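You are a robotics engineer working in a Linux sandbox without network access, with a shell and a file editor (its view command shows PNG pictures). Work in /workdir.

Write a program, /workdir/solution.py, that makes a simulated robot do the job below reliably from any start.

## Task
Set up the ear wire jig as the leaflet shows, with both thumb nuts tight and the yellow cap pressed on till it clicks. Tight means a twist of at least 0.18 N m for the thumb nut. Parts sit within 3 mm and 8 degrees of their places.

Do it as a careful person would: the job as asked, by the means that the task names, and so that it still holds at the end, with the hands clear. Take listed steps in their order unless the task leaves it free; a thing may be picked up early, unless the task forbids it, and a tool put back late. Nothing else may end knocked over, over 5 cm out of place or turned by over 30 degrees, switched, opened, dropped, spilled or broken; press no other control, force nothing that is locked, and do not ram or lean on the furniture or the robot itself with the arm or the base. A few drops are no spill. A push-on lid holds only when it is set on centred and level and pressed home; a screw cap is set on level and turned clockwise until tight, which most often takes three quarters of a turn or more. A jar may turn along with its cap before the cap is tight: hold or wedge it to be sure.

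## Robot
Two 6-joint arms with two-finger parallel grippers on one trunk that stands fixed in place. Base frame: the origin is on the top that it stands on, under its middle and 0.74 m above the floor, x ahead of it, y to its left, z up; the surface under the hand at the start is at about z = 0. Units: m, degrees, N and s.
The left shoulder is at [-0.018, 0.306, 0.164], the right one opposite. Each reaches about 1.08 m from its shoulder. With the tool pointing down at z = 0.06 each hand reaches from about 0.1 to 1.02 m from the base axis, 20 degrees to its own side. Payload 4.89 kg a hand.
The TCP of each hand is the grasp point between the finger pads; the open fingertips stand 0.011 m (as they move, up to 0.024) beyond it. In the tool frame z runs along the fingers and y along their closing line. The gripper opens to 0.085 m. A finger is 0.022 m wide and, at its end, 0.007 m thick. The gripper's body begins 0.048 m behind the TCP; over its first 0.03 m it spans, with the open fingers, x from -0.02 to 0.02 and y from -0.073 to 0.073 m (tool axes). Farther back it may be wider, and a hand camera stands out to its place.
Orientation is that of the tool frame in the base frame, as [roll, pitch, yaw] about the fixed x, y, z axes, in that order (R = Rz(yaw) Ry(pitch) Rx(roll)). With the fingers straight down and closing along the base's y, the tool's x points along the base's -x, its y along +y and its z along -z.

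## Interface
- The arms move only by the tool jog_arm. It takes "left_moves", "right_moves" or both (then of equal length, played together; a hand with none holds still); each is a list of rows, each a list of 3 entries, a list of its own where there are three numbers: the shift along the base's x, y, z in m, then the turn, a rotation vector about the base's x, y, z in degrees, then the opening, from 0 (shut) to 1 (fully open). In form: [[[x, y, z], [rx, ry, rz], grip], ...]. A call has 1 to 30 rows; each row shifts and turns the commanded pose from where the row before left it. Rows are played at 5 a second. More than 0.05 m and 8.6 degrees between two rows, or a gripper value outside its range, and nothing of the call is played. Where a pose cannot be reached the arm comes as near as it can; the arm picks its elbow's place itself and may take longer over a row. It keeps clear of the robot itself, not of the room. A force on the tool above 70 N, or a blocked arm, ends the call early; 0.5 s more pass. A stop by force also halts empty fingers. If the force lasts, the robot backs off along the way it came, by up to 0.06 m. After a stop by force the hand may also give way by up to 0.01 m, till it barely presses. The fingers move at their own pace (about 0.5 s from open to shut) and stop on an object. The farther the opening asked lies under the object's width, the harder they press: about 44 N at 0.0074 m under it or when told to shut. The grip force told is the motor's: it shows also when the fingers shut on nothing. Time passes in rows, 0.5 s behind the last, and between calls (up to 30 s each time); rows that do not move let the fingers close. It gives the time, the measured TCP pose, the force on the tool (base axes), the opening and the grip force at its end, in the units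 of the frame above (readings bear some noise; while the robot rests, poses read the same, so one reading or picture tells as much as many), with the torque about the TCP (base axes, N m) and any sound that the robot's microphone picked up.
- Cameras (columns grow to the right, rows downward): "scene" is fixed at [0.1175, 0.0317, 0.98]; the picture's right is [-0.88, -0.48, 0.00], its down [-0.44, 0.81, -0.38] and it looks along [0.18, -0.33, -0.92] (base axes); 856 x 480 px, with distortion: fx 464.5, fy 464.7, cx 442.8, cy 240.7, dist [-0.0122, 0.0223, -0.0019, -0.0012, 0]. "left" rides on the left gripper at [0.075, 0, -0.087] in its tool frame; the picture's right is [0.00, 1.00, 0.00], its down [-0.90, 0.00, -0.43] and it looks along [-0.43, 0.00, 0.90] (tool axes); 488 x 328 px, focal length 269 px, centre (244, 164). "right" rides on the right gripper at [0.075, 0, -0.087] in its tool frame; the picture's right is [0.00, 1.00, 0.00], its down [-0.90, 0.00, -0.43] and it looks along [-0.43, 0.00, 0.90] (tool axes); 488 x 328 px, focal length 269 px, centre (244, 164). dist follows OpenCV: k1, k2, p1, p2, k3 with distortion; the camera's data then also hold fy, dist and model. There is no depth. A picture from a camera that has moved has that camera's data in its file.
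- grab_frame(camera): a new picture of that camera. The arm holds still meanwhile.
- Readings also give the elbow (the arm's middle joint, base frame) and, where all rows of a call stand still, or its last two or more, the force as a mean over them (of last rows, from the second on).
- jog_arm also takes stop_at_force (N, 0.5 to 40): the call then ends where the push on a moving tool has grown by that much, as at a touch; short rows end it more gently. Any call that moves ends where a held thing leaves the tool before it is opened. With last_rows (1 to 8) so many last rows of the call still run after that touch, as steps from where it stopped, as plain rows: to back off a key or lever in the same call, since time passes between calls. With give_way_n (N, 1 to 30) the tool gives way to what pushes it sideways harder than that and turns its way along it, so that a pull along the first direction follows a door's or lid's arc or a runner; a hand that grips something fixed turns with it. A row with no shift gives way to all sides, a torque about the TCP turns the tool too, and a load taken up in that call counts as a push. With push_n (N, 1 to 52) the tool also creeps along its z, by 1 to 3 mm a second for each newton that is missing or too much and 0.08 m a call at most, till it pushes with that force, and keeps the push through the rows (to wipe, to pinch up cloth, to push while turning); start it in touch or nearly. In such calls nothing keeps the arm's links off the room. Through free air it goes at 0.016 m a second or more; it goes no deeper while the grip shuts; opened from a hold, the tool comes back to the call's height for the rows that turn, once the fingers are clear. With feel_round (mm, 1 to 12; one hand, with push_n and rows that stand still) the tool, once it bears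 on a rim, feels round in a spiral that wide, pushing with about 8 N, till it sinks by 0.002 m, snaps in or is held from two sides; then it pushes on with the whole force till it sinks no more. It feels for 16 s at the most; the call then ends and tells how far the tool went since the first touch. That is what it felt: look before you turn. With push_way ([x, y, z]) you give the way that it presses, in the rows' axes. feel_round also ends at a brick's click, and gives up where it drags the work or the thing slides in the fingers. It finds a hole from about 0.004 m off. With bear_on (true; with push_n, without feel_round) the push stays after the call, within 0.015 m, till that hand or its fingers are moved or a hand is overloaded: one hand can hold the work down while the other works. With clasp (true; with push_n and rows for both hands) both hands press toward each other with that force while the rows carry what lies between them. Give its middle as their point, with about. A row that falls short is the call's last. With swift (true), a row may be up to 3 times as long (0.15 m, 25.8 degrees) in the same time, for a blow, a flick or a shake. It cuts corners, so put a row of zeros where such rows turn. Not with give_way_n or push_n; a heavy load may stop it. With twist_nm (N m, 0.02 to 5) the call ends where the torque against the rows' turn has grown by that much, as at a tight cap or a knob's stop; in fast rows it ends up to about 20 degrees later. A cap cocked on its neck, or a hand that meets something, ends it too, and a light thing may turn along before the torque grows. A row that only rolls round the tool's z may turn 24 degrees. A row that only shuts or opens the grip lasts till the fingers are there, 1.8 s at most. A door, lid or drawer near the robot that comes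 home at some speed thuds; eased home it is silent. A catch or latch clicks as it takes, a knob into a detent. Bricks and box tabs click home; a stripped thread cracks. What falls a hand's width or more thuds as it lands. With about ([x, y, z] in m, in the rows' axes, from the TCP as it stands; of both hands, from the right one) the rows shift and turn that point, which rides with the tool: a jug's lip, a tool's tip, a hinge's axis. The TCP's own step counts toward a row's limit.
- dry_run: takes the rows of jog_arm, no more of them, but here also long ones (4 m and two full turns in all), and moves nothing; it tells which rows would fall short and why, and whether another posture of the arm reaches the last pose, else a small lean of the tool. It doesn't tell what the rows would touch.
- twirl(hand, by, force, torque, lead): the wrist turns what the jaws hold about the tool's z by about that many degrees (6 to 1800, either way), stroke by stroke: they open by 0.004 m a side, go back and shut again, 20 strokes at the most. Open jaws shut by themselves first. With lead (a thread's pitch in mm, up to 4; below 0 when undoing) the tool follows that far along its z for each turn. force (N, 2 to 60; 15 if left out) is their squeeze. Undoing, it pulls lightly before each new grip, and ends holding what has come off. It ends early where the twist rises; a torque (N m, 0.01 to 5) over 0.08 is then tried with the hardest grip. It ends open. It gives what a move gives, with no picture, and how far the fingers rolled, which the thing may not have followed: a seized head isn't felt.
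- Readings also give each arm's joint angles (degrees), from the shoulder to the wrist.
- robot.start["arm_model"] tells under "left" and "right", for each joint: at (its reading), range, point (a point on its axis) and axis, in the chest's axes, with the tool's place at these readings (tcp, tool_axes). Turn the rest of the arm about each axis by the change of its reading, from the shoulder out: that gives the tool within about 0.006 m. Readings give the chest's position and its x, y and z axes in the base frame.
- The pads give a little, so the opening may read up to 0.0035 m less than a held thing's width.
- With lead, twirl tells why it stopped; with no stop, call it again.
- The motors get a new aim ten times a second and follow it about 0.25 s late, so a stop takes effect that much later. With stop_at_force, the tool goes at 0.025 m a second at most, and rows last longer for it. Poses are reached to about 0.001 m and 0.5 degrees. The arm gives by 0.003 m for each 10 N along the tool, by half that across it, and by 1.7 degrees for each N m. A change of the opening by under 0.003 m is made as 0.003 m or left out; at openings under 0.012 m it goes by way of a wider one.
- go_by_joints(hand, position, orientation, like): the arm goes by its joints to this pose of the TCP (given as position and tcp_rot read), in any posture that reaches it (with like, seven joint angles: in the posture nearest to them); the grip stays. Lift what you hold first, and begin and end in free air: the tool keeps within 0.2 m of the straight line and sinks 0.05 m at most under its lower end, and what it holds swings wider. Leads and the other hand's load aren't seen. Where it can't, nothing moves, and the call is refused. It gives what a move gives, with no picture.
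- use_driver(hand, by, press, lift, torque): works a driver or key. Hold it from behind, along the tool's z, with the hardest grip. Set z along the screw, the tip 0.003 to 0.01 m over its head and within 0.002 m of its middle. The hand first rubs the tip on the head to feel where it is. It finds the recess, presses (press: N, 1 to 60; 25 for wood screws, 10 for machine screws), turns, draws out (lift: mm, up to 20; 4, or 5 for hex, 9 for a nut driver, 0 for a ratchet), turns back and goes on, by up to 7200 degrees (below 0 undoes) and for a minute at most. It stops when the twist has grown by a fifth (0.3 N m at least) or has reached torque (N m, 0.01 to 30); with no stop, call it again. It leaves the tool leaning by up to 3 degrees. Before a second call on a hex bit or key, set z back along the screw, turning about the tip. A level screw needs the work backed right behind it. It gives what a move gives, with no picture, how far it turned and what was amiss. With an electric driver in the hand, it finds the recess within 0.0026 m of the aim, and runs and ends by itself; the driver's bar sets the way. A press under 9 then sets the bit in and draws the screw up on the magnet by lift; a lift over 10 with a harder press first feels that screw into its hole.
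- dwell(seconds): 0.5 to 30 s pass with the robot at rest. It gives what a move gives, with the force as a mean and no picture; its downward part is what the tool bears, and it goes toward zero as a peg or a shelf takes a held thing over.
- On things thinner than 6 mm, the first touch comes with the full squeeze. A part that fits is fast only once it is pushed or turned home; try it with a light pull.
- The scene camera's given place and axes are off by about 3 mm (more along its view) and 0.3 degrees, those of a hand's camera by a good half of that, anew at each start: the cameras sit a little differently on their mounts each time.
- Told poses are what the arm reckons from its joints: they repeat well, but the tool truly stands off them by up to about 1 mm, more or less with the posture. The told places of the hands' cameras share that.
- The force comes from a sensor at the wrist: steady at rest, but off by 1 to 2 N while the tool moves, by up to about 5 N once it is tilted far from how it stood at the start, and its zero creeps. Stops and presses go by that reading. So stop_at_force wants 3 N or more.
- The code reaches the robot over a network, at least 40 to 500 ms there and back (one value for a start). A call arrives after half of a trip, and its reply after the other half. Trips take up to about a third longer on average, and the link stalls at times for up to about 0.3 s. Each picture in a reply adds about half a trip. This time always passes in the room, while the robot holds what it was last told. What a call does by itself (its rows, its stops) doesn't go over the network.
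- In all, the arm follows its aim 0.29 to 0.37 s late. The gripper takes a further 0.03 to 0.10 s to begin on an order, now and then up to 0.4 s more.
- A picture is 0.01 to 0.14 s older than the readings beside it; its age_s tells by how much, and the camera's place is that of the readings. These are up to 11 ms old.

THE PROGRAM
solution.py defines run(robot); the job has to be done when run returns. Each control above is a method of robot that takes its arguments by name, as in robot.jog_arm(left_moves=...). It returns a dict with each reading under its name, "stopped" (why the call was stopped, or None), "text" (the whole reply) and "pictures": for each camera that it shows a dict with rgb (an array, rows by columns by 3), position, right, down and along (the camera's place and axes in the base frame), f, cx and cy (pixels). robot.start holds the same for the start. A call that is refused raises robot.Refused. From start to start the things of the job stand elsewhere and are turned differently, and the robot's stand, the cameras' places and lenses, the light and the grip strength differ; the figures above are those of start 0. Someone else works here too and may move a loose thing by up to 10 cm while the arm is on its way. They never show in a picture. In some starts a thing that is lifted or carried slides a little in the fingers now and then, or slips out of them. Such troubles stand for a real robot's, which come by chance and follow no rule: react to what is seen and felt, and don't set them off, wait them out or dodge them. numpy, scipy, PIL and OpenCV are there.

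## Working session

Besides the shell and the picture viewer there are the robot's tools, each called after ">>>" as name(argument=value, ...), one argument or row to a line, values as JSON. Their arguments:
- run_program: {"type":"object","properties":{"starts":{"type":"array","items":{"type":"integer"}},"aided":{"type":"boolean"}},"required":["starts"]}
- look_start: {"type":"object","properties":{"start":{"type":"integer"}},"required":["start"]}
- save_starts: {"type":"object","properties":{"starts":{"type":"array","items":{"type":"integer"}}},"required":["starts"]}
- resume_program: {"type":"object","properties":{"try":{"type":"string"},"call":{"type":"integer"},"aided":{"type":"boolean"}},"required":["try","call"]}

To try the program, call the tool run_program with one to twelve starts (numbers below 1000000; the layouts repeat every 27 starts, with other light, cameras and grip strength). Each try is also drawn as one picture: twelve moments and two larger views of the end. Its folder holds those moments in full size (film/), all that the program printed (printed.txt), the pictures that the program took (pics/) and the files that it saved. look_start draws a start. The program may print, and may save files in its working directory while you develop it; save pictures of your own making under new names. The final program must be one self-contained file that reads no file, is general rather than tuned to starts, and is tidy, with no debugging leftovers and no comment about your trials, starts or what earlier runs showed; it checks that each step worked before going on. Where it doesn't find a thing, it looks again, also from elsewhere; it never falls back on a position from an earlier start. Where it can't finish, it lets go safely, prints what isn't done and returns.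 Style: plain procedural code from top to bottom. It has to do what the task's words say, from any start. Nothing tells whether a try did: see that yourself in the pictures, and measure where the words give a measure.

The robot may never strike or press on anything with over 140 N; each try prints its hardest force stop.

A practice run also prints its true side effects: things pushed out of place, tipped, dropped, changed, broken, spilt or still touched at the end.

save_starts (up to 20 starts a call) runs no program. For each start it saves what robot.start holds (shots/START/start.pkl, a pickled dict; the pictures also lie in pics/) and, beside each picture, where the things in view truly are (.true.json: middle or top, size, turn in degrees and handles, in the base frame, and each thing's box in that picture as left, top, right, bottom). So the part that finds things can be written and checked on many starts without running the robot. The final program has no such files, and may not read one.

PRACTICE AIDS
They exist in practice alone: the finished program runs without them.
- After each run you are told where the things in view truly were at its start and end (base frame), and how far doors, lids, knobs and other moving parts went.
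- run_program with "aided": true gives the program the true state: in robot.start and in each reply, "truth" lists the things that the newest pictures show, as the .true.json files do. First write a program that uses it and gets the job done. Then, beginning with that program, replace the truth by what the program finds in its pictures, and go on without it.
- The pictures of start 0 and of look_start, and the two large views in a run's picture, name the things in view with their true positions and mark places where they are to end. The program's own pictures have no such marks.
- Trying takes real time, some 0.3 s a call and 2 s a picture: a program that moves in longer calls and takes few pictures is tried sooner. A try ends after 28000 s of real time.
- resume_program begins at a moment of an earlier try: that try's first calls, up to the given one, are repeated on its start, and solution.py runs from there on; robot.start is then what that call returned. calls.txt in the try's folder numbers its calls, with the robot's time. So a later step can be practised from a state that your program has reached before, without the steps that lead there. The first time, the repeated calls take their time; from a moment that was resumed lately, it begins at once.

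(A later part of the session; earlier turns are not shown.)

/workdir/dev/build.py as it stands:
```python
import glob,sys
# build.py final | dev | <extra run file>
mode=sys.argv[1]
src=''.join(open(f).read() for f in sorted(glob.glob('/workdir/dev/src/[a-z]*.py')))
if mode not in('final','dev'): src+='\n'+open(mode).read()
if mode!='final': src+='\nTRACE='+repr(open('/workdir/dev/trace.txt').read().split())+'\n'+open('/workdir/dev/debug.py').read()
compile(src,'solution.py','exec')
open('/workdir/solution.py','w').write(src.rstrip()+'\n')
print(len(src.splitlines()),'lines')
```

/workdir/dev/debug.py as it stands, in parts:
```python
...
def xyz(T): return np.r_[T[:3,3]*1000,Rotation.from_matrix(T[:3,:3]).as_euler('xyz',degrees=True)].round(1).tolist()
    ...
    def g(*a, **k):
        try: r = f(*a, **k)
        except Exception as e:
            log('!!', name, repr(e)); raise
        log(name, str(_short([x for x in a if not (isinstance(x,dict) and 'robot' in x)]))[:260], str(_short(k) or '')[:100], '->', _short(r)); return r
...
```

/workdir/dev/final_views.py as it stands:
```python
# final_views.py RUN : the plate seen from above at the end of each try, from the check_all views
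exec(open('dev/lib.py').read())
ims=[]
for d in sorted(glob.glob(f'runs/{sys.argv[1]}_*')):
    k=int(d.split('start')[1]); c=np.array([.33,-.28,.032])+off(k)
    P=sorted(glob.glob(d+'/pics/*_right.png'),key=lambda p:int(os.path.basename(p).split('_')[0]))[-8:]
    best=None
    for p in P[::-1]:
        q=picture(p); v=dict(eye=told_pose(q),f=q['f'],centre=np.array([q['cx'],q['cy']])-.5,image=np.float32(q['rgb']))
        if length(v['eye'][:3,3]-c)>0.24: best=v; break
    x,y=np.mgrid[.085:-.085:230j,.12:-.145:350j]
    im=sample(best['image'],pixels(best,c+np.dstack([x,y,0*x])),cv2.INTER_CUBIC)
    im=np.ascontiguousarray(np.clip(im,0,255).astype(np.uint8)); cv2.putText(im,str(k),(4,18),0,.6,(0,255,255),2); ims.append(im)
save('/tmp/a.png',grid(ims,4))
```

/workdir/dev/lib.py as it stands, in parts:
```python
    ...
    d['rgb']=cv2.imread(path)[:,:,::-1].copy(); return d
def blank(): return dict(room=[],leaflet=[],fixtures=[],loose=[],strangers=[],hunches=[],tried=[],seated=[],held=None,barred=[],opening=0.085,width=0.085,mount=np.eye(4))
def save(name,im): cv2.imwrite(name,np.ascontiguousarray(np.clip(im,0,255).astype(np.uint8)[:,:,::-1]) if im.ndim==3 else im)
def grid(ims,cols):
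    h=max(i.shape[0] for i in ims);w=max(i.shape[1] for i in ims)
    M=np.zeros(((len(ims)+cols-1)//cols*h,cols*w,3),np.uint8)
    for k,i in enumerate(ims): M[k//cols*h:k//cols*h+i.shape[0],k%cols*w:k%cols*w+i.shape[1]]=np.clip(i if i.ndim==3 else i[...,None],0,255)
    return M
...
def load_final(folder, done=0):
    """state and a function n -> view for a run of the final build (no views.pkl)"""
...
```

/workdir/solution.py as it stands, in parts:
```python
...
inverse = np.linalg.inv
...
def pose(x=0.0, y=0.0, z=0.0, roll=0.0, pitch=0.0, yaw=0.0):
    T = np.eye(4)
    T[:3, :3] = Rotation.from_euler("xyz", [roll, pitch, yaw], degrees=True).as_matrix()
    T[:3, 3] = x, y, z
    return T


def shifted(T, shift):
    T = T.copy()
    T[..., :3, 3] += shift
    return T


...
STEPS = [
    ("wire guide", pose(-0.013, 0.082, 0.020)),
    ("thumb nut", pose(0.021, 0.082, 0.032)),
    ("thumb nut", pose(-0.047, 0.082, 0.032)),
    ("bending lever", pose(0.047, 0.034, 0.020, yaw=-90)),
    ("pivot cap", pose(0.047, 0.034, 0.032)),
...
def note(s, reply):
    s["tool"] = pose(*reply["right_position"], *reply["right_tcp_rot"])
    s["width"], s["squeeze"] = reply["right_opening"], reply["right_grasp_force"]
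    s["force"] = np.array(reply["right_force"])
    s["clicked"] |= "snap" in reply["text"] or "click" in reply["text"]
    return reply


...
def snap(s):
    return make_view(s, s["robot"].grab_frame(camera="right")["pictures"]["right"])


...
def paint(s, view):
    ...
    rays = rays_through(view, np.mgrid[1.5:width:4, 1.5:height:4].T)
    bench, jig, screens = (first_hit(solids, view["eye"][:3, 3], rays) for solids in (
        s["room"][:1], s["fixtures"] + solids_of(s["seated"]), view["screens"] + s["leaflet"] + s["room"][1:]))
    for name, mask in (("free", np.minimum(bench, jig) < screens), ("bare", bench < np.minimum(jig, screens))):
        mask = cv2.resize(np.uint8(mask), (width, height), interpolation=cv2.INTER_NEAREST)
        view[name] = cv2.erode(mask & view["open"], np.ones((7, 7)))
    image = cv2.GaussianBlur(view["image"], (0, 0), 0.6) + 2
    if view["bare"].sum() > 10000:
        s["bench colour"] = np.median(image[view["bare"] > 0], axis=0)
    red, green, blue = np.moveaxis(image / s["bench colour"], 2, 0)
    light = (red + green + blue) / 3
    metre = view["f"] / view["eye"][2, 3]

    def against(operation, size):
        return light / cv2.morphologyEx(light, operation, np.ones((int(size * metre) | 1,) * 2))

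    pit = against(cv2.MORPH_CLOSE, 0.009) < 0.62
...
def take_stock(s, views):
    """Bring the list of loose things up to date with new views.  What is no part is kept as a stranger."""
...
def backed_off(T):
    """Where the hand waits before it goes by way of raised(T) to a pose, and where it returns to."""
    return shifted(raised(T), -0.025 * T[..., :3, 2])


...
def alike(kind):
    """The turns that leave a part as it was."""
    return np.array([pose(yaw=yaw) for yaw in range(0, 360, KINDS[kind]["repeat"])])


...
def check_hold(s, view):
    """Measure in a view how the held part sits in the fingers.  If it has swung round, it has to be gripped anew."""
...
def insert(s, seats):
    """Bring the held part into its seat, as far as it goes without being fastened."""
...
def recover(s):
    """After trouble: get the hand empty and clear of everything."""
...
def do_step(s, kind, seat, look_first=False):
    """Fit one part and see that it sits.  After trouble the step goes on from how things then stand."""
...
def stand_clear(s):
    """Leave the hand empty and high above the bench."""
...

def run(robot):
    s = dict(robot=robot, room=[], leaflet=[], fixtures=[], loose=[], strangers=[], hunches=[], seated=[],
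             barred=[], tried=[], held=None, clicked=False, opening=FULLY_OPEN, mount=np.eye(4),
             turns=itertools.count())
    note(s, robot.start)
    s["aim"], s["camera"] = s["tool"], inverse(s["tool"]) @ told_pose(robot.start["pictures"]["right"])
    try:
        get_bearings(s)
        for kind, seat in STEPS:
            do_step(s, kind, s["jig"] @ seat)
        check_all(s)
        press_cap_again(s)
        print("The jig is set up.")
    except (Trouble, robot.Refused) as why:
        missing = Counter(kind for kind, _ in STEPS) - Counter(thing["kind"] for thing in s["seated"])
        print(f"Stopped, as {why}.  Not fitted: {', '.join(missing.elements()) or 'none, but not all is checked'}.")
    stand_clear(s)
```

>>> run_program(
  starts=[307,318,319,320,321,322,323,324,325,326,327,328],
)

```text
start 307: the program ran to its end; ended at 1417 s after 594 calls; force stops 0; side effects: none; picture: runs/069_start307/film.png
truly, at the start (base frame, m): large former middle [0.504, -0.766, 0.017], turned -147.0 degrees; small former middle [0.225, -0.661, 0.017], turned 154.0 degrees; stop peg middle [0.314, -0.847, 0.017], turned -120.0 degrees; stop peg middle [0.138, -0.834, 0.017], turned 121.0 degrees; stop peg middle [0.446, -0.641, 0.017], turned -85.0 degrees; wire guide middle [0.179, -0.489, 0.006], turned 119.0 degrees; bending lever middle [0.459, -0.495, 0.013], turned -102.0 degrees; nylon roller middle [0.487, -0.313, 0.007], turned -110.0 degrees; thumb nut middle [0.368, -0.203, 0.008], turned -138.0 degrees; thumb nut middle [0.332, -0.313, 0.008], turned 162.0 degrees; pivot cap middle [0.276, -0.333, 0.008], turned -1.0 degrees; ladybird head middle [0.427, -0.075, 0.006], turned -90.0 degrees; right wing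 case middle [0.312, -0.063, 0.006], turned -90.0 degrees; ladybird collar middle [0.426, 0.03, 0.006], turned -90.0 degrees; ladybird eye middle [0.491, -0.044, 0.007], turned 90.0 degrees; ladybird eye middle [0.491, -0.094, 0.007], turned 90.0 degrees
truly, at the end (base frame, m): large former middle [0.304, -0.514, 0.023], turned -146.0 degrees; small former middle [0.338, -0.479, 0.023], turned -161.0 degrees; stop peg middle [0.339, -0.548, 0.023], turned 166.0 degrees; stop peg middle [0.304, -0.548, 0.023], turned -120.0 degrees; stop peg middle [0.305, -0.446, 0.023], turned -69.0 degrees; wire guide middle [0.317, -0.398, 0.026], turned 90.0 degrees; bending lever middle [0.378, -0.522, 0.033], turned -90.0 degrees; nylon roller middle [0.378, -0.49, 0.039], turned -140.0 degrees; thumb nut middle [0.351, -0.398, 0.039], turned 178.0 degrees; thumb nut middle [0.283, -0.398, 0.039], turned 105.0 degrees; pivot cap middle [0.377, -0.446, 0.04], turned 43.0 degrees; right wing case middle [0.312, -0.063, 0.006], turned -90.0 degrees; ladybird head middle [0.427, -0.075, 0.006], turned -90.0 degrees
A thumb nut is tightened to 0.40 N m.
A thumb nut is tightened to 0.40 N m.
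The jig is set up.

start 318: the program ran to its end; ended at 1624 s after 657 calls; force stops 0; side effects: none; picture: runs/069_start318/film.png
truly, at the start (base frame, m): large former middle [0.406, -0.776, 0.017], turned -40.0 degrees; small former middle [0.179, -0.808, 0.017], turned -111.0 degrees; stop peg middle [0.318, -0.629, 0.007], turned -40.0 degrees; stop peg middle [0.113, -0.553, 0.017], turned 96.0 degrees; stop peg middle [0.456, -0.598, 0.017], turned 16.0 degrees; wire guide middle [0.375, -0.167, 0.006], turned -176.0 degrees; bending lever middle [0.414, -0.641, 0.014], turned -93.0 degrees; nylon roller middle [0.495, -0.295, 0.007], turned -98.0 degrees; thumb nut middle [0.057, -0.167, 0.008], turned 41.0 degrees; pivot cap middle [0.279, -0.154, 0.008], turned 130.0 degrees; ladybird eye middle [0.491, -0.094, 0.007], turned 90.0 degrees; ladybird eye middle [0.491, -0.044, 0.007], turned 90.0 degrees; ladybird head middle [0.427, -0.075, 0.006], turned -90.0 degrees; ladybird spot middle [0.491, 0.008, 0.007], turned 90.0 degrees; ladybird collar middle [0.426, 0.03, 0.006], turned -90.0 degrees; ladybird spot middle [0.491, 0.06, 0.007], turned 90.0 degrees
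truly, at the end (base frame, m): large former middle [0.304, -0.514, 0.023], turned -24.0 degrees; small former middle [0.338, -0.48, 0.023], turned 129.0 degrees; stop peg middle [0.304, -0.548, 0.023], turned -141.0 degrees; stop peg middle [0.304, -0.446, 0.023], turned 37.0 degrees; stop peg middle [0.338, -0.548, 0.023], turned 1.0 degrees; wire guide middle [0.317, -0.398, 0.026], turned 90.0 degrees; bending lever middle [0.377, -0.523, 0.033], turned -90.0 degrees; nylon roller middle [0.377, -0.492, 0.039], turned -128.0 degrees; thumb nut middle [0.283, -0.398, 0.039], turned -60.0 degrees; thumb nut middle [0.351, -0.398, 0.039], turned 5.0 degrees; pivot cap middle [0.377, -0.446, 0.04], turned 70.0 degrees; ladybird leg middle [0.444, 0.508, 0.005], turned 0.0 degrees; ladybird leg middle [0.444, 0.461, 0.005], turned 0.0 degrees; ladybird leg middle [0.334, 0.508, 0.005], turned 0.0 degrees; ladybird leg middle [0.334, 0.461, 0.005], turned 0.0 degrees; ladybird feeler middle [0.456, 0.402, 0.005], turned 0.0 degrees
A thumb nut is tightened to 0.40 N m.
A thumb nut is tightened to 0.40 N m.
The jig is set up.

start 319: the program ran to its end; ended at 1481 s after 657 calls; force stops 0; side effects: none; picture: runs/069_start319/film.png
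truly, at the start (base frame, m): large former middle [0.39, -0.826, 0.017], turned -153.0 degrees; small former middle [0.151, -0.734, 0.017], turned 132.0 degrees; stop peg middle [0.354, -0.78, 0.017], turned 84.0 degrees; stop peg middle [0.322, -0.97, 0.017], turned 169.0 degrees; stop peg middle [0.193, -0.759, 0.017], turned 19.0 degrees; wire guide middle [0.398, -0.479, 0.006], turned 11.0 degrees; bending lever middle [0.414, -0.674, 0.013], turned -101.0 degrees; thumb nut middle [0.103, -0.716, 0.008], turned 1.0 degrees; thumb nut middle [0.237, -0.287, 0.008], turned 130.0 degrees; pivot cap middle [0.297, -0.339, 0.008], turned 13.0 degrees; leaflet middle [0.58, 0.08, 0.133], turned -90.0 degrees; ladybird spot middle [0.441, -0.09, 0.007], turned 90.0 degrees; ladybird spot middle [0.441, -0.142, 0.007], turned 90.0 degrees; ladybird collar middle [0.377, -0.12, 0.006], turned -90.0 degrees; ladybird eye middle [0.441, -0.194, 0.007], turned 90.0 degrees; leaf plaque middle [0.323, 0.08, 0.018], turned -90.0 degrees
truly, at the end (base frame, m): large former middle [0.255, -0.664, 0.023], turned -168.0 degrees; small former middle [0.289, -0.63, 0.023], turned 161.0 degrees; stop peg middle [0.254, -0.596, 0.023], turned 83.0 degrees; stop peg middle [0.255, -0.698, 0.023], turned 168.0 degrees; stop peg middle [0.289, -0.698, 0.023], turned 34.0 degrees; wire guide middle [0.267, -0.547, 0.026], turned 90.0 degrees; bending lever middle [0.328, -0.672, 0.033], turned -90.0 degrees; nylon roller middle [0.328, -0.64, 0.039], turned -165.0 degrees; thumb nut middle [0.301, -0.548, 0.039], turned 47.0 degrees; thumb nut middle [0.233, -0.548, 0.039], turned 117.0 degrees; pivot cap middle [0.327, -0.596, 0.04], turned 58.0 degrees; right wing case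 middle [0.262, -0.213, 0.006], turned -90.0 degrees; ladybird head middle [0.377, -0.225, 0.006], turned -90.0 degrees; left wing case middle [0.262, -0.117, 0.006], turned -90.0 degrees; ladybird eye middle [0.441, -0.244, 0.007], turned 90.0 degrees; ladybird eye middle [0.441, -0.194, 0.007], turned 90.0 degrees
Trying the wire guide again: stopped in row 7 (right hand): the held thing left the tool; the commanded pose is now the measured one.
A thumb nut is tightened to 0.40 N m.
A thumb nut is tightened to 0.40 N m.
The jig is set up.

start 320: the program ran to its end; ended at 1809 s after 764 calls; force stops 0; side effects: none; picture: runs/069_start320/film.png
truly, at the start (base frame, m): large former middle [0.385, -0.483, 0.017], turned -153.0 degrees; small former middle [0.467, -0.433, 0.017], turned -104.0 degrees; stop peg middle [0.201, -0.438, 0.017], turned -75.0 degrees; stop peg middle [0.467, -0.504, 0.017], turned 46.0 degrees; stop peg middle [0.26, -0.452, 0.017], turned 94.0 degrees; wire guide middle [0.432, -0.181, 0.006], turned -106.0 degrees; bending lever middle [0.417, -0.332, 0.013], turned -92.0 degrees; nylon roller middle [0.199, 0.063, 0.007], turned -122.0 degrees; thumb nut middle [0.16, -0.272, 0.008], turned 128.0 degrees; thumb nut middle [0.213, -0.353, 0.008], turned 41.0 degrees; pivot cap middle [0.285, -0.1, 0.008], turned -41.0 degrees; ladybird head middle [0.427, 0.075, 0.006], turned -90.0 degrees; ladybird eye middle [0.491, 0.056, 0.007], turned 90.0 degrees; right wing case middle [0.312, 0.087, 0.006], turned -90.0 degrees; ladybird eye middle [0.491, 0.106, 0.007], turned 90.0 degrees; ladybird spot middle [0.491, 0.158, 0.007], turned 90.0 degrees
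truly, at the end (base frame, m): large former middle [0.304, -0.364, 0.023], turned -138.0 degrees; small former middle [0.339, -0.33, 0.023], turned -89.0 degrees; stop peg middle [0.338, -0.398, 0.023], turned -105.0 degrees; stop peg middle [0.304, -0.296, 0.023], turned 84.0 degrees; stop peg middle [0.304, -0.398, 0.023], turned 124.0 degrees; wire guide middle [0.317, -0.248, 0.026], turned -90.0 degrees; bending lever middle [0.377, -0.373, 0.033], turned -90.0 degrees; nylon roller middle [0.377, -0.341, 0.039], turned 156.0 degrees; thumb nut middle [0.283, -0.248, 0.039], turned -1.0 degrees; thumb nut middle [0.351, -0.248, 0.039], turned -169.0 degrees; pivot cap middle [0.377, -0.296, 0.04], turned -72.0 degrees; leaflet middle [0.63, 0.38, 0.133], turned -90.0 degrees; ladybird feeler middle [0.456, 0.552, 0.005], turned 0.0 degrees; leaf plaque middle [0.373, 0.38, 0.018], turned -90.0 degrees
A thumb nut is tightened to 0.40 N m.
A thumb nut is tightened to 0.40 N m.
The jig is set up.

start 321: the program ran to its end; ended at 1343 s after 624 calls; force stops 0; side effects: none; picture: runs/069_start321/film.png
truly, at the start (base frame, m): large former middle [0.477, -0.417, 0.017], turned -162.0 degrees; small former middle [0.506, -0.646, 0.017], turned -152.0 degrees; stop peg middle [0.489, -0.275, 0.017], turned -109.0 degrees; wire guide middle [0.524, -0.03, 0.006], turned -152.0 degrees; bending lever middle [0.335, -0.141, 0.013], turned 180.0 degrees; nylon roller middle [0.222, -0.015, 0.007], turned 161.0 degrees; thumb nut middle [0.426, -0.35, 0.008], turned -178.0 degrees; thumb nut middle [0.177, -0.276, 0.008], turned -12.0 degrees; pivot cap middle [0.198, -0.124, 0.008], turned 61.0 degrees; ladybird eye middle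 [0.491, 0.106, 0.007], turned 90.0 degrees; ladybird eye middle [0.491, 0.156, 0.007], turned 90.0 degrees; ladybird head middle [0.427, 0.125, 0.006], turned -90.0 degrees; leaflet middle [0.624, -0.315, 0.133], turned -92.0 degrees; ladybird spot middle [0.491, 0.208, 0.007], turned 90.0 degrees; ladybird spot middle [0.491, 0.26, 0.007], turned 90.0 degrees; right wing case middle [0.312, 0.137, 0.006], turned -90.0 degrees
truly, at the end (base frame, m): large former middle [0.305, -0.314, 0.023], turned 168.0 degrees; small former middle [0.338, -0.279, 0.023], turned 20.0 degrees; stop peg middle [0.304, -0.347, 0.023], turned 27.0 degrees; stop peg middle [0.339, -0.348, 0.023], turned -169.0 degrees; stop peg middle [0.304, -0.246, 0.023], turned -174.0 degrees; wire guide middle [0.318, -0.197, 0.026], turned -90.0 degrees; bending lever middle [0.377, -0.323, 0.033], turned -90.0 degrees; nylon roller middle [0.377, -0.291, 0.039], turned 114.0 degrees; thumb nut middle [0.351, -0.198, 0.039], turned -155.0 degrees; thumb nut middle [0.283, -0.198, 0.039], turned -70.0 degrees; pivot cap middle [0.377, -0.246, 0.04], turned 16.0 degrees; leaflet middle [0.63, 0.43, 0.133], turned -90.0 degrees
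A thumb nut is tightened to 0.40 N m.
A thumb nut is tightened to 0.40 N m.
Trying the pivot cap again: the pivot cap is no longer where it was.
The jig is set up.

start 322: the program ran to its end; ended at 1192 s after 572 calls; force stops 0; side effects: none; picture: runs/069_start322/film.png
truly, at the start (base frame, m): large former middle [0.238, -0.707, 0.017], turned -90.0 degrees; small former middle [0.24, -0.563, 0.017], turned 108.0 degrees; stop peg middle [0.473, -0.743, 0.017], turned 12.0 degrees; stop peg middle [0.243, -0.632, 0.017], turned -33.0 degrees; stop peg middle [0.474, -0.798, 0.017], turned 111.0 degrees; wire guide middle [0.147, -0.125, 0.006], turned 18.0 degrees; bending lever middle [0.435, -0.419, 0.013], turned 85.0 degrees; nylon roller middle [0.241, -0.353, 0.007], turned 124.0 degrees; thumb nut middle [0.267, -0.249, 0.008], turned 139.0 degrees; thumb nut middle [0.191, -0.505, 0.008], turned 124.0 degrees; pivot cap middle [0.188, -0.389, 0.008], turned 87.0 degrees; ladybird spot middle [0.491, 0.008, 0.007], turned 90.0 degrees; ladybird eye middle [0.491, -0.044, 0.007], turned 90.0 degrees; ladybird collar middle [0.426, 0.03, 0.006], turned -90.0 degrees; ladybird spot middle [0.491, 0.06, 0.007], turned 90.0 degrees; ladybird eye middle [0.491, -0.094, 0.007], turned 90.0 degrees
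truly, at the end (base frame, m): large former middle [0.305, -0.514, 0.023], turned -103.0 degrees; small former middle [0.338, -0.48, 0.023], turned 63.0 degrees; stop peg middle [0.339, -0.548, 0.023], turned 12.0 degrees; stop peg middle [0.304, -0.445, 0.023], turned 12.0 degrees; stop peg middle [0.304, -0.548, 0.023], turned 110.0 degrees; wire guide middle [0.317, -0.398, 0.026], turned -90.0 degrees; bending lever middle [0.377, -0.523, 0.033], turned -90.0 degrees; nylon roller middle [0.377, -0.491, 0.039], turned -162.0 degrees; thumb nut middle [0.283, -0.398, 0.039], turned 63.0 degrees; thumb nut middle [0.351, -0.398, 0.039], turned 168.0 degrees; pivot cap middle [0.377, -0.446, 0.04], turned 117.0 degrees; right wing case middle [0.312, -0.063, 0.006], turned -90.0 degrees; ladybird head middle [0.427, -0.075, 0.006], turned -90.0 degrees
A thumb nut is tightened to 0.40 N m.
A thumb nut is tightened to 0.40 N m.
The jig is set up.

start 323: the program ran to its end; ended at 1466 s after 613 calls; force stops 0; side effects: none; picture: runs/069_start323/film.png
truly, at the start (base frame, m): large former middle [0.339, -0.348, 0.023], turned 122.0 degrees; stop peg middle [0.396, -0.49, 0.006], turned -1.0 degrees; stop peg middle [0.302, -0.63, 0.017], turned -96.0 degrees; stop peg middle [0.431, -0.399, 0.017], turned -100.0 degrees; wire guide middle [0.35, -0.061, 0.006], turned 136.0 degrees; bending lever middle [0.454, -0.214, 0.013], turned 100.0 degrees; nylon roller middle [0.171, -0.031, 0.007], turned 120.0 degrees; thumb nut middle [0.198, -0.193, 0.008], turned 44.0 degrees; thumb nut middle [0.468, -0.006, 0.008], turned -69.0 degrees; pivot cap middle [0.112, -0.055, 0.008], turned -28.0 degrees; leaflet middle [0.599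, -0.378, 0.133], turned -90.0 degrees; ladybird head middle [0.427, 0.125, 0.006], turned -90.0 degrees; ladybird eye middle [0.491, 0.106, 0.007], turned 90.0 degrees; right wing case middle [0.312, 0.137, 0.006], turned -90.0 degrees; ladybird eye middle [0.491, 0.156, 0.007], turned 90.0 degrees; ladybird spot middle [0.491, 0.208, 0.007], turned 90.0 degrees
truly, at the end (base frame, m): large former middle [0.304, -0.314, 0.023], turned 136.0 degrees; small former middle [0.338, -0.28, 0.023], turned -157.0 degrees; stop peg middle [0.304, -0.348, 0.023], turned -115.0 degrees; stop peg middle [0.304, -0.245, 0.023], turned -170.0 degrees; stop peg middle [0.338, -0.348, 0.023], turned -130.0 degrees; wire guide middle [0.317, -0.198, 0.026], turned 91.0 degrees; bending lever middle [0.377, -0.323, 0.033], turned -90.0 degrees; nylon roller middle [0.377, -0.291, 0.039], turned 70.0 degrees; thumb nut middle [0.351, -0.198, 0.039], turned 23.0 degrees; thumb nut middle [0.283, -0.198, 0.039], turned -96.0 degrees; pivot cap middle [0.377, -0.246, 0.04], turned -73.0 degrees; leaflet middle [0.63, 0.43, 0.133], turned -90.0 degrees; leaf plaque middle [0.373, 0.43, 0.018], turned -90.0 degrees
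A thumb nut is tightened to 0.40 N m.
A thumb nut is tightened to 0.40 N m.
The jig is set up.

start 324: the program ran to its end; ended at 1343 s after 717 calls; force stops 0; side effects: none; picture: runs/069_start324/film.png
truly, at the start (base frame, m): large former middle [0.427, -0.415, 0.017], turned -87.0 degrees; small former middle [0.226, -0.36, 0.017], turned 174.0 degrees; stop peg middle [0.214, -0.279, 0.017], turned 153.0 degrees; stop peg middle [0.495, -0.353, 0.017], turned 142.0 degrees; wire guide middle [0.182, -0.21, 0.006], turned 130.0 degrees; bending lever middle [0.445, -0.198, 0.013], turned 88.0 degrees; nylon roller middle [0.14, -0.134, 0.007], turned -178.0 degrees; thumb nut middle [0.377, -0.006, 0.008], turned 9.0 degrees; thumb nut middle [0.255, 0.071, 0.008], turned 25.0 degrees; pivot cap middle [0.367, -0.066, 0.008], turned -39.0 degrees; ladybird eye middle [0.491, 0.106, 0.007], turned 90.0 degrees; ladybird head middle [0.427, 0.125, 0.006], turned -90.0 degrees; ladybird eye middle [0.491, 0.156, 0.007], turned 90.0 degrees; leaflet middle [0.625, -0.297, 0.133], turned -90.0 degrees; right wing case middle [0.312, 0.137, 0.006], turned -90.0 degrees; ladybird spot middle [0.491, 0.208, 0.007], turned 90.0 degrees
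truly, at the end (base frame, m): large former middle [0.305, -0.313, 0.023], turned -116.0 degrees; small former middle [0.338, -0.28, 0.023], turned 129.0 degrees; stop peg middle [0.338, -0.348, 0.023], turned 168.0 degrees; stop peg middle [0.304, -0.246, 0.023], turned 157.0 degrees; stop peg middle [0.304, -0.348, 0.023], turned -52.0 degrees; wire guide middle [0.317, -0.198, 0.026], turned 89.0 degrees; bending lever middle [0.377, -0.322, 0.033], turned -90.0 degrees; nylon roller middle [0.377, -0.291, 0.039], turned 137.0 degrees; thumb nut middle [0.351, -0.198, 0.039], turned -5.0 degrees; thumb nut middle [0.283, -0.198, 0.039], turned -20.0 degrees; pivot cap middle [0.377, -0.246, 0.04], turned -70.0 degrees; leaflet middle [0.63, 0.43, 0.133], turned -90.0 degrees
Trying the wire guide again: the wire guide does not sit in its place.
Trying the thumb nut again: the fingers did not close on the thumb nut.
A thumb nut is tightened to 0.40 N m.
A thumb nut is tightened to 0.40 N m.
The jig is set up.

start 325: the program ran to its end; ended at 1460 s after 678 calls; force stops 0; side effects: none; picture: runs/069_start325/film.png
truly, at the start (base frame, m): large former middle [0.288, -0.473, 0.017], turned 175.0 degrees; small former middle [0.255, -0.608, 0.017], turned 121.0 degrees; stop peg middle [0.41, -0.548, 0.017], turned -63.0 degrees; stop peg middle [0.341, -0.469, 0.006], turned 0.0 degrees; stop peg middle [0.544, -0.591, 0.017], turned 135.0 degrees; wire guide middle [0.314, -0.12, 0.006], turned 79.0 degrees; bending lever middle [0.433, -0.374, 0.013], turned -85.0 degrees; nylon roller middle [0.487, -0.094, 0.007], turned -156.0 degrees; thumb nut middle [0.47, -0.197, 0.008], turned 164.0 degrees; thumb nut middle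 [0.44, -0.15, 0.008], turned -178.0 degrees; ladybird eye middle [0.491, 0.056, 0.007], turned 90.0 degrees; ladybird head middle [0.427, 0.075, 0.006], turned -90.0 degrees; ladybird eye middle [0.491, 0.106, 0.007], turned 90.0 degrees; ladybird spot middle [0.491, 0.158, 0.007], turned 90.0 degrees; right wing case middle [0.312, 0.087, 0.006], turned -90.0 degrees; ladybird collar middle [0.426, 0.18, 0.006], turned -90.0 degrees
truly, at the end (base frame, m): large former middle [0.305, -0.364, 0.023], turned 64.0 degrees; small former middle [0.338, -0.33, 0.023], turned 77.0 degrees; stop peg middle [0.338, -0.398, 0.023], turned -62.0 degrees; stop peg middle [0.304, -0.398, 0.023], turned 56.0 degrees; stop peg middle [0.305, -0.296, 0.023], turned 165.0 degrees; wire guide middle [0.317, -0.248, 0.026], turned 90.0 degrees; bending lever middle [0.378, -0.373, 0.033], turned -90.0 degrees; nylon roller middle [0.378, -0.341, 0.039], turned 170.0 degrees; thumb nut middle [0.283, -0.248, 0.039], turned 148.0 degrees; thumb nut middle [0.351, -0.248, 0.039], turned 170.0 degrees; pivot cap middle [0.377, -0.296, 0.04], turned 137.0 degrees; leaflet middle [0.63, 0.38, 0.133], turned -90.0 degrees; ladybird feeler middle [0.456, 0.552, 0.005], turned 0.0 degrees; ladybird feeler middle [0.366, 0.552, 0.005], turned 0.0 degrees; ladybird leg middle [0.444, 0.611, 0.005], turned 0.0 degrees; leaf plaque middle [0.373, 0.38, 0.018], turned -90.0 degrees
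A thumb nut is tightened to 0.34 N m.
A thumb nut is tightened to 0.34 N m.
Trying the bending lever again: the stop peg cannot be got at.
The jig is set up.

start 326: the program ran to its end; ended at 1267 s after 600 calls; force stops 0; side effects: none; picture: runs/069_start326/film.png
truly, at the start (base frame, m): large former middle [0.433, -0.58, 0.017], turned 89.0 degrees; small former middle [0.453, -0.821, 0.017], turned -54.0 degrees; stop peg middle [0.182, -0.683, 0.017], turned 67.0 degrees; stop peg middle [0.204, -0.818, 0.017], turned 86.0 degrees; stop peg middle [0.229, -0.666, 0.017], turned 124.0 degrees; wire guide middle [0.453, -0.699, 0.006], turned -69.0 degrees; nylon roller middle [0.419, -0.419, 0.007], turned -135.0 degrees; thumb nut middle [0.346, -0.406, 0.008], turned 162.0 degrees; pivot cap middle [0.209, -0.614, 0.008], turned 147.0 degrees; leaflet middle [0.63, 0.13, 0.133], turned -90.0 degrees; ladybird spot middle [0.491, -0.04, 0.007], turned 90.0 degrees; ladybird spot middle [0.491, -0.092, 0.007], turned 90.0 degrees; ladybird eye middle [0.491, -0.144, 0.007], turned 90.0 degrees; ladybird collar middle [0.426, -0.07, 0.006], turned -90.0 degrees; ladybird eye middle [0.491, -0.194, 0.007], turned 90.0 degrees; ladybird head middle [0.427, -0.175, 0.006], turned -90.0 degrees
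truly, at the end (base frame, m): large former middle [0.304, -0.614, 0.023], turned -71.0 degrees; small former middle [0.338, -0.58, 0.023], turned -54.0 degrees; stop peg middle [0.304, -0.546, 0.023], turned 97.0 degrees; stop peg middle [0.304, -0.648, 0.023], turned 117.0 degrees; stop peg middle [0.338, -0.648, 0.023], turned 139.0 degrees; wire guide middle [0.317, -0.498, 0.026], turned -90.0 degrees; bending lever middle [0.378, -0.623, 0.033], turned -90.0 degrees; nylon roller middle [0.378, -0.591, 0.039], turned -164.0 degrees; thumb nut middle [0.351, -0.498, 0.039], turned 149.0 degrees; thumb nut middle [0.283, -0.498, 0.039], turned 120.0 degrees; pivot cap middle [0.377, -0.546, 0.04], turned 72.0 degrees; right wing case middle [0.312, -0.163, 0.006], turned -90.0 degrees; ladybird head middle [0.427, -0.175, 0.006], turned -90.0 degrees; ladybird leg middle [0.444, 0.408, 0.005], turned 0.0 degrees; ladybird leg middle [0.334, 0.408, 0.005], turned 0.0 degrees; left wing case middle [0.312, -0.067, 0.006], turned -90.0 degrees
Trying the wire guide again: the wire guide is no longer where it was.
A thumb nut is tightened to 0.40 N m.
A thumb nut is tightened to 0.40 N m.
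The jig is set up.

start 327: the program ran to its end; ended at 1234 s after 564 calls; force stops 0; side effects: none; picture: runs/069_start327/film.png
truly, at the start (base frame, m): large former middle [0.369, -0.417, 0.017], turned -120.0 degrees; small former middle [0.206, -0.629, 0.017], turned 97.0 degrees; stop peg middle [0.264, -0.42, 0.017], turned 18.0 degrees; stop peg middle [0.478, -0.205, 0.017], turned -34.0 degrees; stop peg middle [0.224, -0.421, 0.017], turned -157.0 degrees; wire guide middle [0.176, -0.289, 0.006], turned 103.0 degrees; bending lever middle [0.453, -0.488, 0.013], turned -103.0 degrees; nylon roller middle [0.438, -0.245, 0.007], turned -116.0 degrees; thumb nut middle [0.263, -0.068, 0.008], turned 179.0 degrees; thumb nut middle [0.297, 0.043, 0.008], turned 91.0 degrees; pivot cap middle [0.272, -0.118, 0.008], turned -107.0 degrees; ladybird head middle [0.427, 0.125, 0.006], turned -90.0 degrees; ladybird eye middle [0.491, 0.106, 0.007], turned 90.0 degrees; right wing case middle [0.312, 0.137, 0.006], turned -90.0 degrees; leaflet middle [0.613, -0.227, 0.133], turned -91.0 degrees; ladybird eye middle [0.491, 0.156, 0.007], turned 90.0 degrees
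truly, at the end (base frame, m): large former middle [0.304, -0.314, 0.023], turned 150.0 degrees; small former middle [0.338, -0.28, 0.023], turned -158.0 degrees; stop peg middle [0.304, -0.348, 0.023], turned 77.0 degrees; stop peg middle [0.338, -0.347, 0.023], turned -124.0 degrees; stop peg middle [0.304, -0.246, 0.023], turned 158.0 degrees; wire guide middle [0.317, -0.197, 0.026], turned 90.0 degrees; bending lever middle [0.378, -0.322, 0.033], turned -90.0 degrees; nylon roller middle [0.377, -0.291, 0.039], turned -113.0 degrees; thumb nut middle [0.351, -0.198, 0.039], turned 161.0 degrees; thumb nut middle [0.283, -0.198, 0.039], turned 56.0 degrees; pivot cap middle [0.377, -0.246, 0.04], turned -138.0 degrees; leaflet middle [0.63, 0.43, 0.133], turned -90.0 degrees; leaf plaque middle [0.373, 0.43, 0.018], turned -90.0 degrees; leaflet middle [0.613, -0.227, 0.133], turned -91.0 degrees
A thumb nut is tightened to 0.40 N m.
A thumb nut is tightened to 0.40 N m.
The jig is set up.

start 328: the program ran to its end; ended at 2714 s after 1032 calls; force stops 0; side effects: none; picture: runs/069_start328/film.png
truly, at the start (base frame, m): large former middle [0.097, -0.696, 0.017], turned -119.0 degrees; small former middle [0.463, -0.469, 0.017], turned -93.0 degrees; stop peg middle [0.367, -0.719, 0.006], turned 0.0 degrees; stop peg middle [0.12, -0.879, 0.017], turned -100.0 degrees; stop peg middle [0.43, -0.583, 0.006], turned 89.0 degrees; wire guide middle [0.326, -0.359, 0.006], turned -138.0 degrees; bending lever middle [0.163, -0.594, 0.013], turned -88.0 degrees; nylon roller middle [0.48, -0.558, 0.007], turned 76.0 degrees; thumb nut middle [0.202, -0.4, 0.008], turned 72.0 degrees; thumb nut middle [0.219, -0.281, 0.008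], turned -149.0 degrees; pivot cap middle [0.195, -0.213, 0.008], turned -140.0 degrees; ladybird spot middle [0.491, -0.04, 0.007], turned 90.0 degrees; ladybird spot middle [0.491, -0.092, 0.007], turned 90.0 degrees; ladybird collar middle [0.426, -0.07, 0.006], turned -90.0 degrees; leaflet middle [0.63, 0.13, 0.133], turned -90.0 degrees; ladybird eye middle [0.491, -0.144, 0.007], turned 90.0 degrees
truly, at the end (base frame, m): large former middle [0.304, -0.614, 0.023], turned -75.0 degrees; small former middle [0.338, -0.58, 0.023], turned -124.0 degrees; stop peg middle [0.304, -0.648, 0.023], turned 41.0 degrees; stop peg middle [0.304, -0.546, 0.023], turned 124.0 degrees; stop peg middle [0.338, -0.648, 0.023], turned 41.0 degrees; wire guide middle [0.317, -0.498, 0.026], turned -90.0 degrees; bending lever middle [0.377, -0.622, 0.033], turned -90.0 degrees; nylon roller middle [0.377, -0.59, 0.039], turned 62.0 degrees; thumb nut middle [0.351, -0.498, 0.039], turned 67.0 degrees; thumb nut middle [0.283, -0.498, 0.039], turned 167.0 degrees; pivot cap middle [0.377, -0.546, 0.04], turned -80.0 degrees; right wing case middle [0.312, -0.163, 0.006], turned -90.0 degrees; ladybird head middle [0.427, -0.175, 0.006], turned -90.0 degrees; ladybird leg middle [0.444, 0.408, 0.005], turned 0.0 degrees; ladybird leg middle [0.334, 0.408, 0.005], turned 0.0 degrees; left wing case middle [0.312, -0.067, 0.006], turned -90.0 degrees
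A thumb nut is tightened to 0.40 N m.
A thumb nut is tightened to 0.40 N m.
The jig is set up.
```

```bash
cd /workdir && cmp solution.py dev/solution_069.py && echo same; python dev/final_views.py 069; cp /tmp/a.png /tmp/b.png; cat > /tmp/c.py <<'E'
exec(open('dev/lib.py').read())
P={int(os.path.basename(p).split('_')[0]):p for p in glob.glob('runs/069_start324/pics/*_right.png')}
N=[n for n in sorted(P) if 60<n<112]; print(N)
ims=[]
for n in N[:15]:
    im=np.ascontiguousarray(cv2.resize(cv2.imread(P[n])[:,:,::-1],(290,195),interpolation=cv2.INTER_AREA)); cv2.putText(im,str(n),(2,12),0,.45,(0,255,255),1); ims.append(im)
save('/tmp/a.png',grid(ims,5))
E
python /tmp/c.py
```

```text
same
[61, 65, 70, 79, 82, 84, 94, 98, 101, 104]
```

View /tmp/b.png

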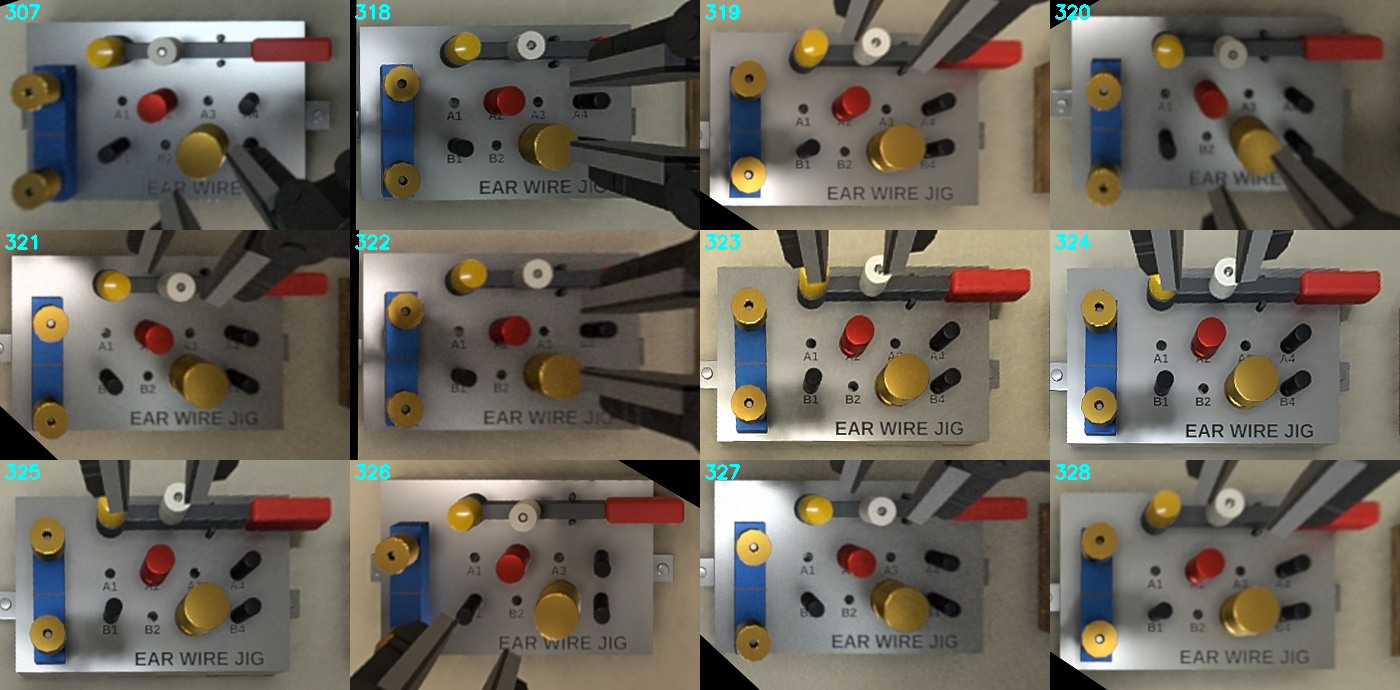

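View /tmp/a.png

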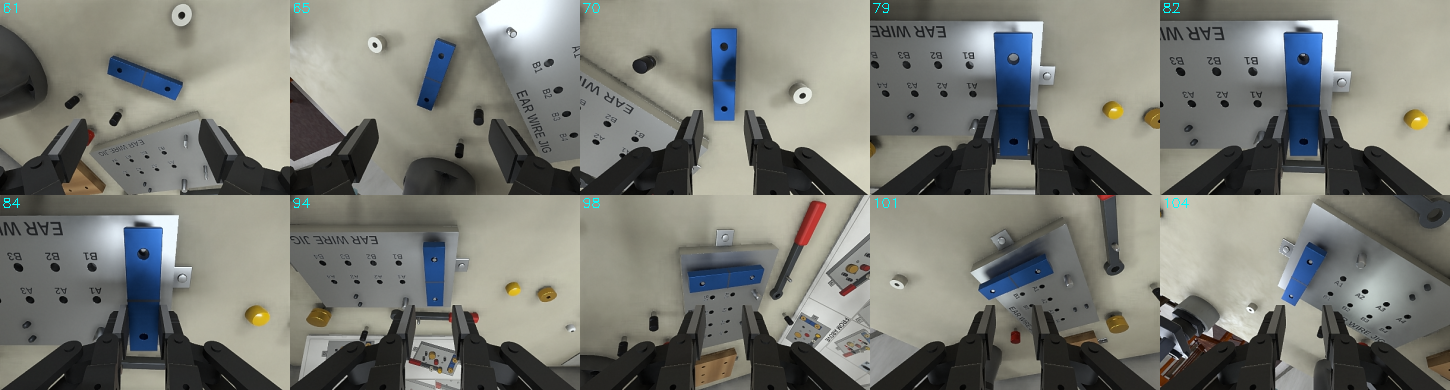

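```bash
cd /workdir && cat > /tmp/c.py <<'E'
exec(open('dev/lib.py').read())
s,view,N=load_final('runs/068_start307',0)
allp=sorted({int(os.path.basename(p).split('_')[0]) for p in glob.glob('runs/068_start307/pics/*.png')}-{0})
G=[int(l.split()[0]) for l in open('runs/068_start307/calls.txt') if 'grab_frame' in l]
print(len(allp),len(G),'call of picture 131:',G[allp.index(131)])
take_stock(s,[view(n) for n in N if 28<n<=60]); s['loose']=[t for t in s['loose'] if t['kind']!='wire guide']
print([(t['kind'],round(float(t['score']),2)) for t in s['loose']])
v=view(131); u=view(122)
keep={k:s[k] for k in ('room','leaflet','fixtures','loose','strangers','jig','mount','camera','bench colour')}
print([k for k in s if k not in keep])
keep['held']=dict(kind='wire guide',width=0.024,pose=inverse(v['tool'])@pose((s['jig']@STEPS[0][1])[0,3],v['tool'][1,3],v['tool'][2,3]-.016))
def plain(x):
    if isinstance(x,np.ndarray): return f'np.array({x.tolist()})'
    if isinstance(x,dict): return '{'+','.join(f'{k!r}:{plain(y)}' for k,y in x.items())+'}'
    if isinstance(x,list): return '['+','.join(map(plain,x))+']'
    if isinstance(x,tuple): return '('+','.join(map(plain,x))+',)'
    return repr(x.item() if isinstance(x,np.generic) else x)
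open('dev/swing_test.py','w').write('''
def run(robot):
    s = dict(robot=robot, hunches=[], seated=[], barred=[], tried=[], clicked=False, opening=0.014, turns=itertools.count())
    s.update(%s)
    note(s, robot.dwell(seconds=0.5)); s["aim"] = s["tool"]
    kind, seat = STEPS[0][0], s["jig"] @ STEPS[0][1]
    try:
        insert(s, seat @ alike(kind))
    except Trouble as why:
        print("insert:", why); recover(s)
    do_step(s, kind, seat, look_first=True)
    print("seated", len(s["seated"]))
    stand_clear(s)
''' % plain(keep))
E
python /tmp/c.py && python dev/build.py dev/swing_test.py
```

```text
165 165 call of picture 131: 107
[('bending lever', 0.62), ('thumb nut', 0.75), ('pivot cap', 0.7), ('large former', 0.86), ('small former', 0.74), ('thumb nut', 0.79), ('stop peg', 0.74), ('nylon roller', 0.56), ('stop peg', 0.77), ('nylon roller', 0.83), ('nylon roller', 0.54), ('nylon roller', 0.5), ('stop peg', 0.61), ('stop peg', 0.76), ('nylon roller', 0.5)]
['hunches', 'tried', 'seated', 'held', 'barred', 'opening', 'width', 'tool', 'aim']
2069 lines
```

>>> resume_program(
  try="068_start307",
  call=107,
)

```text
start 307: the program ran to its end; ended at 334 s after 64 calls; force stops 0; side effects: none; picture: runs/070_start307/film.png
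truly, at the start (base frame, m): large former middle [0.504, -0.766, 0.017], turned -147.0 degrees; small former middle [0.225, -0.661, 0.017], turned 154.0 degrees; stop peg middle [0.314, -0.847, 0.017], turned -120.0 degrees; stop peg middle [0.138, -0.834, 0.017], turned 121.0 degrees; stop peg middle [0.446, -0.641, 0.017], turned -85.0 degrees; wire guide middle [0.179, -0.489, 0.006], turned 119.0 degrees; bending lever middle [0.459, -0.495, 0.013], turned -102.0 degrees; nylon roller middle [0.487, -0.313, 0.007], turned -110.0 degrees; thumb nut middle [0.368, -0.203, 0.008], turned -138.0 degrees; thumb nut middle [0.332, -0.313, 0.008], turned 162.0 degrees; pivot cap middle [0.276, -0.333, 0.008], turned -1.0 degrees; ladybird head middle [0.427, -0.075, 0.006], turned -90.0 degrees; right wing case middle [0.312, -0.063, 0.006], turned -90.0 degrees; ladybird collar middle [0.426, 0.03, 0.006], turned -90.0 degrees; ladybird eye middle [0.491, -0.044, 0.007], turned 90.0 degrees; ladybird eye middle [0.491, -0.094, 0.007], turned 90.0 degrees
truly, at the end (base frame, m): large former middle [0.504, -0.766, 0.017], turned -147.0 degrees; small former middle [0.225, -0.661, 0.017], turned 154.0 degrees; stop peg middle [0.314, -0.847, 0.017], turned -120.0 degrees; stop peg middle [0.138, -0.834, 0.017], turned 121.0 degrees; stop peg middle [0.446, -0.641, 0.017], turned -85.0 degrees; wire guide middle [0.318, -0.398, 0.026], turned -90.0 degrees; bending lever middle [0.459, -0.495, 0.013], turned -102.0 degrees; nylon roller middle [0.487, -0.313, 0.007], turned -110.0 degrees; thumb nut middle [0.368, -0.203, 0.008], turned -138.0 degrees; thumb nut middle [0.332, -0.313, 0.008], turned 162.0 degrees; pivot cap middle [0.276, -0.333, 0.008], turned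 -1.0 degrees; right wing case middle [0.312, -0.063, 0.006], turned -90.0 degrees; ladybird head middle [0.427, -0.075, 0.006], turned -90.0 degrees
insert: the wire guide cannot be brought to its seat as it is held
seated 1
```

```bash
cd /workdir && python dev/build.py final && cmp solution.py dev/solution_069.py && echo "final restored"; grep -E "!!|put_down|feel_down|insert|take " runs/070_start307/log.txt | cut -c1-170
```

```text
1993 lines
final restored
[1 208s cpu0] !! insert NoWay('the wire guide cannot be brought to its seat as it is held')
[6 219s cpu0] feel_down [[477.0, -239.5, 15.9, 179.9, -30.0, 120.1], 0.02, 4]  -> 0.0126
[10 225s cpu0] put_down ['arr(12, 4, 4)']  -> None
[40 291s cpu17] feel_down [[467.7, -221.6, 26.7, -180.0, 0.0, 120.2], 0, 5]  -> 0.0004
[43 296s cpu17] take [{'kind': 'wire guide', 'pose': [467.4, -221.4, -0.5, 0.0, 0.0, 119.9], 'score': 0.7694, 'support': 0.6511}, [{'cost': 3.2705, 'take': [467.4, -221.4
[47 305s cpu17] feel_down [[317.8, -397.9, 77.5, 180.0, 0.1, 0.1], 0, 6]  -> -0.0
[49 308s cpu17] feel_down [[317.9, -398.2, 74.5, 180.0, 0.2, 0.1], 0, 6]  -> -0.0005
[51 310s cpu17] feel_down [[317.9, -398.1, 73.7, 180.0, 0.3, 0.1], 0, 6]  -> 0.0
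[52 313s cpu17] feel_down [[317.9, -398.1, 47.7, 180.0, 0.3, 0.1], 0.006, 7]  -> -0.0007
[52 313s cpu17] insert ['arr(2, 4, 4)']  -> None
```

```bash
cd /workdir && python - <<'E'
t=open('/tmp/c.py').read()
old=t[t.index("keep['held']="):t.index("def plain")]
new='''t=dict(s); t['loose']=[]; take_stock(t,[view(114),view(117)]); g=[x for x in t['loose'] if x['kind']=='wire guide'][0]
T=u['tool'].copy()
for _ in range(30): T=shifted(T,(u['tool']-backed_off(T))[:3,3])
print('take',xyz(T),'grip',xyz(inverse(g['pose'])@T))
keep['held']=dict(kind='wire guide',width=0.024,pose=inverse(T)@g['pose'])
t['held']=keep['held']
try: check_hold(t,v)
except Trouble as e: print(e,xyz(v['tool']@t['held']['pose']))
'''
open('/tmp/c.py','w').write(t.replace(old,new))
E
python /tmp/c.py | tail -3 && python dev/build.py dev/swing_test.py
```

```text
[('bending lever', 0.62), ('thumb nut', 0.75), ('pivot cap', 0.7), ('large former', 0.86), ('small former', 0.74), ('thumb nut', 0.79), ('stop peg', 0.74), ('nylon roller', 0.56), ('stop peg', 0.77), ('nylon roller', 0.83), ('nylon roller', 0.54), ('nylon roller', 0.5), ('stop peg', 0.61), ('stop peg', 0.76), ('nylon roller', 0.5)]
['hunches', 'tried', 'seated', 'held', 'barred', 'opening', 'width', 'tool', 'aim']
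take [ 210.1 -419.8   29.   179.7  -30.2 -150.6] grip [-19.9  -0.6  29.2 179.7 -30.2   0.3]
2069 lines
```

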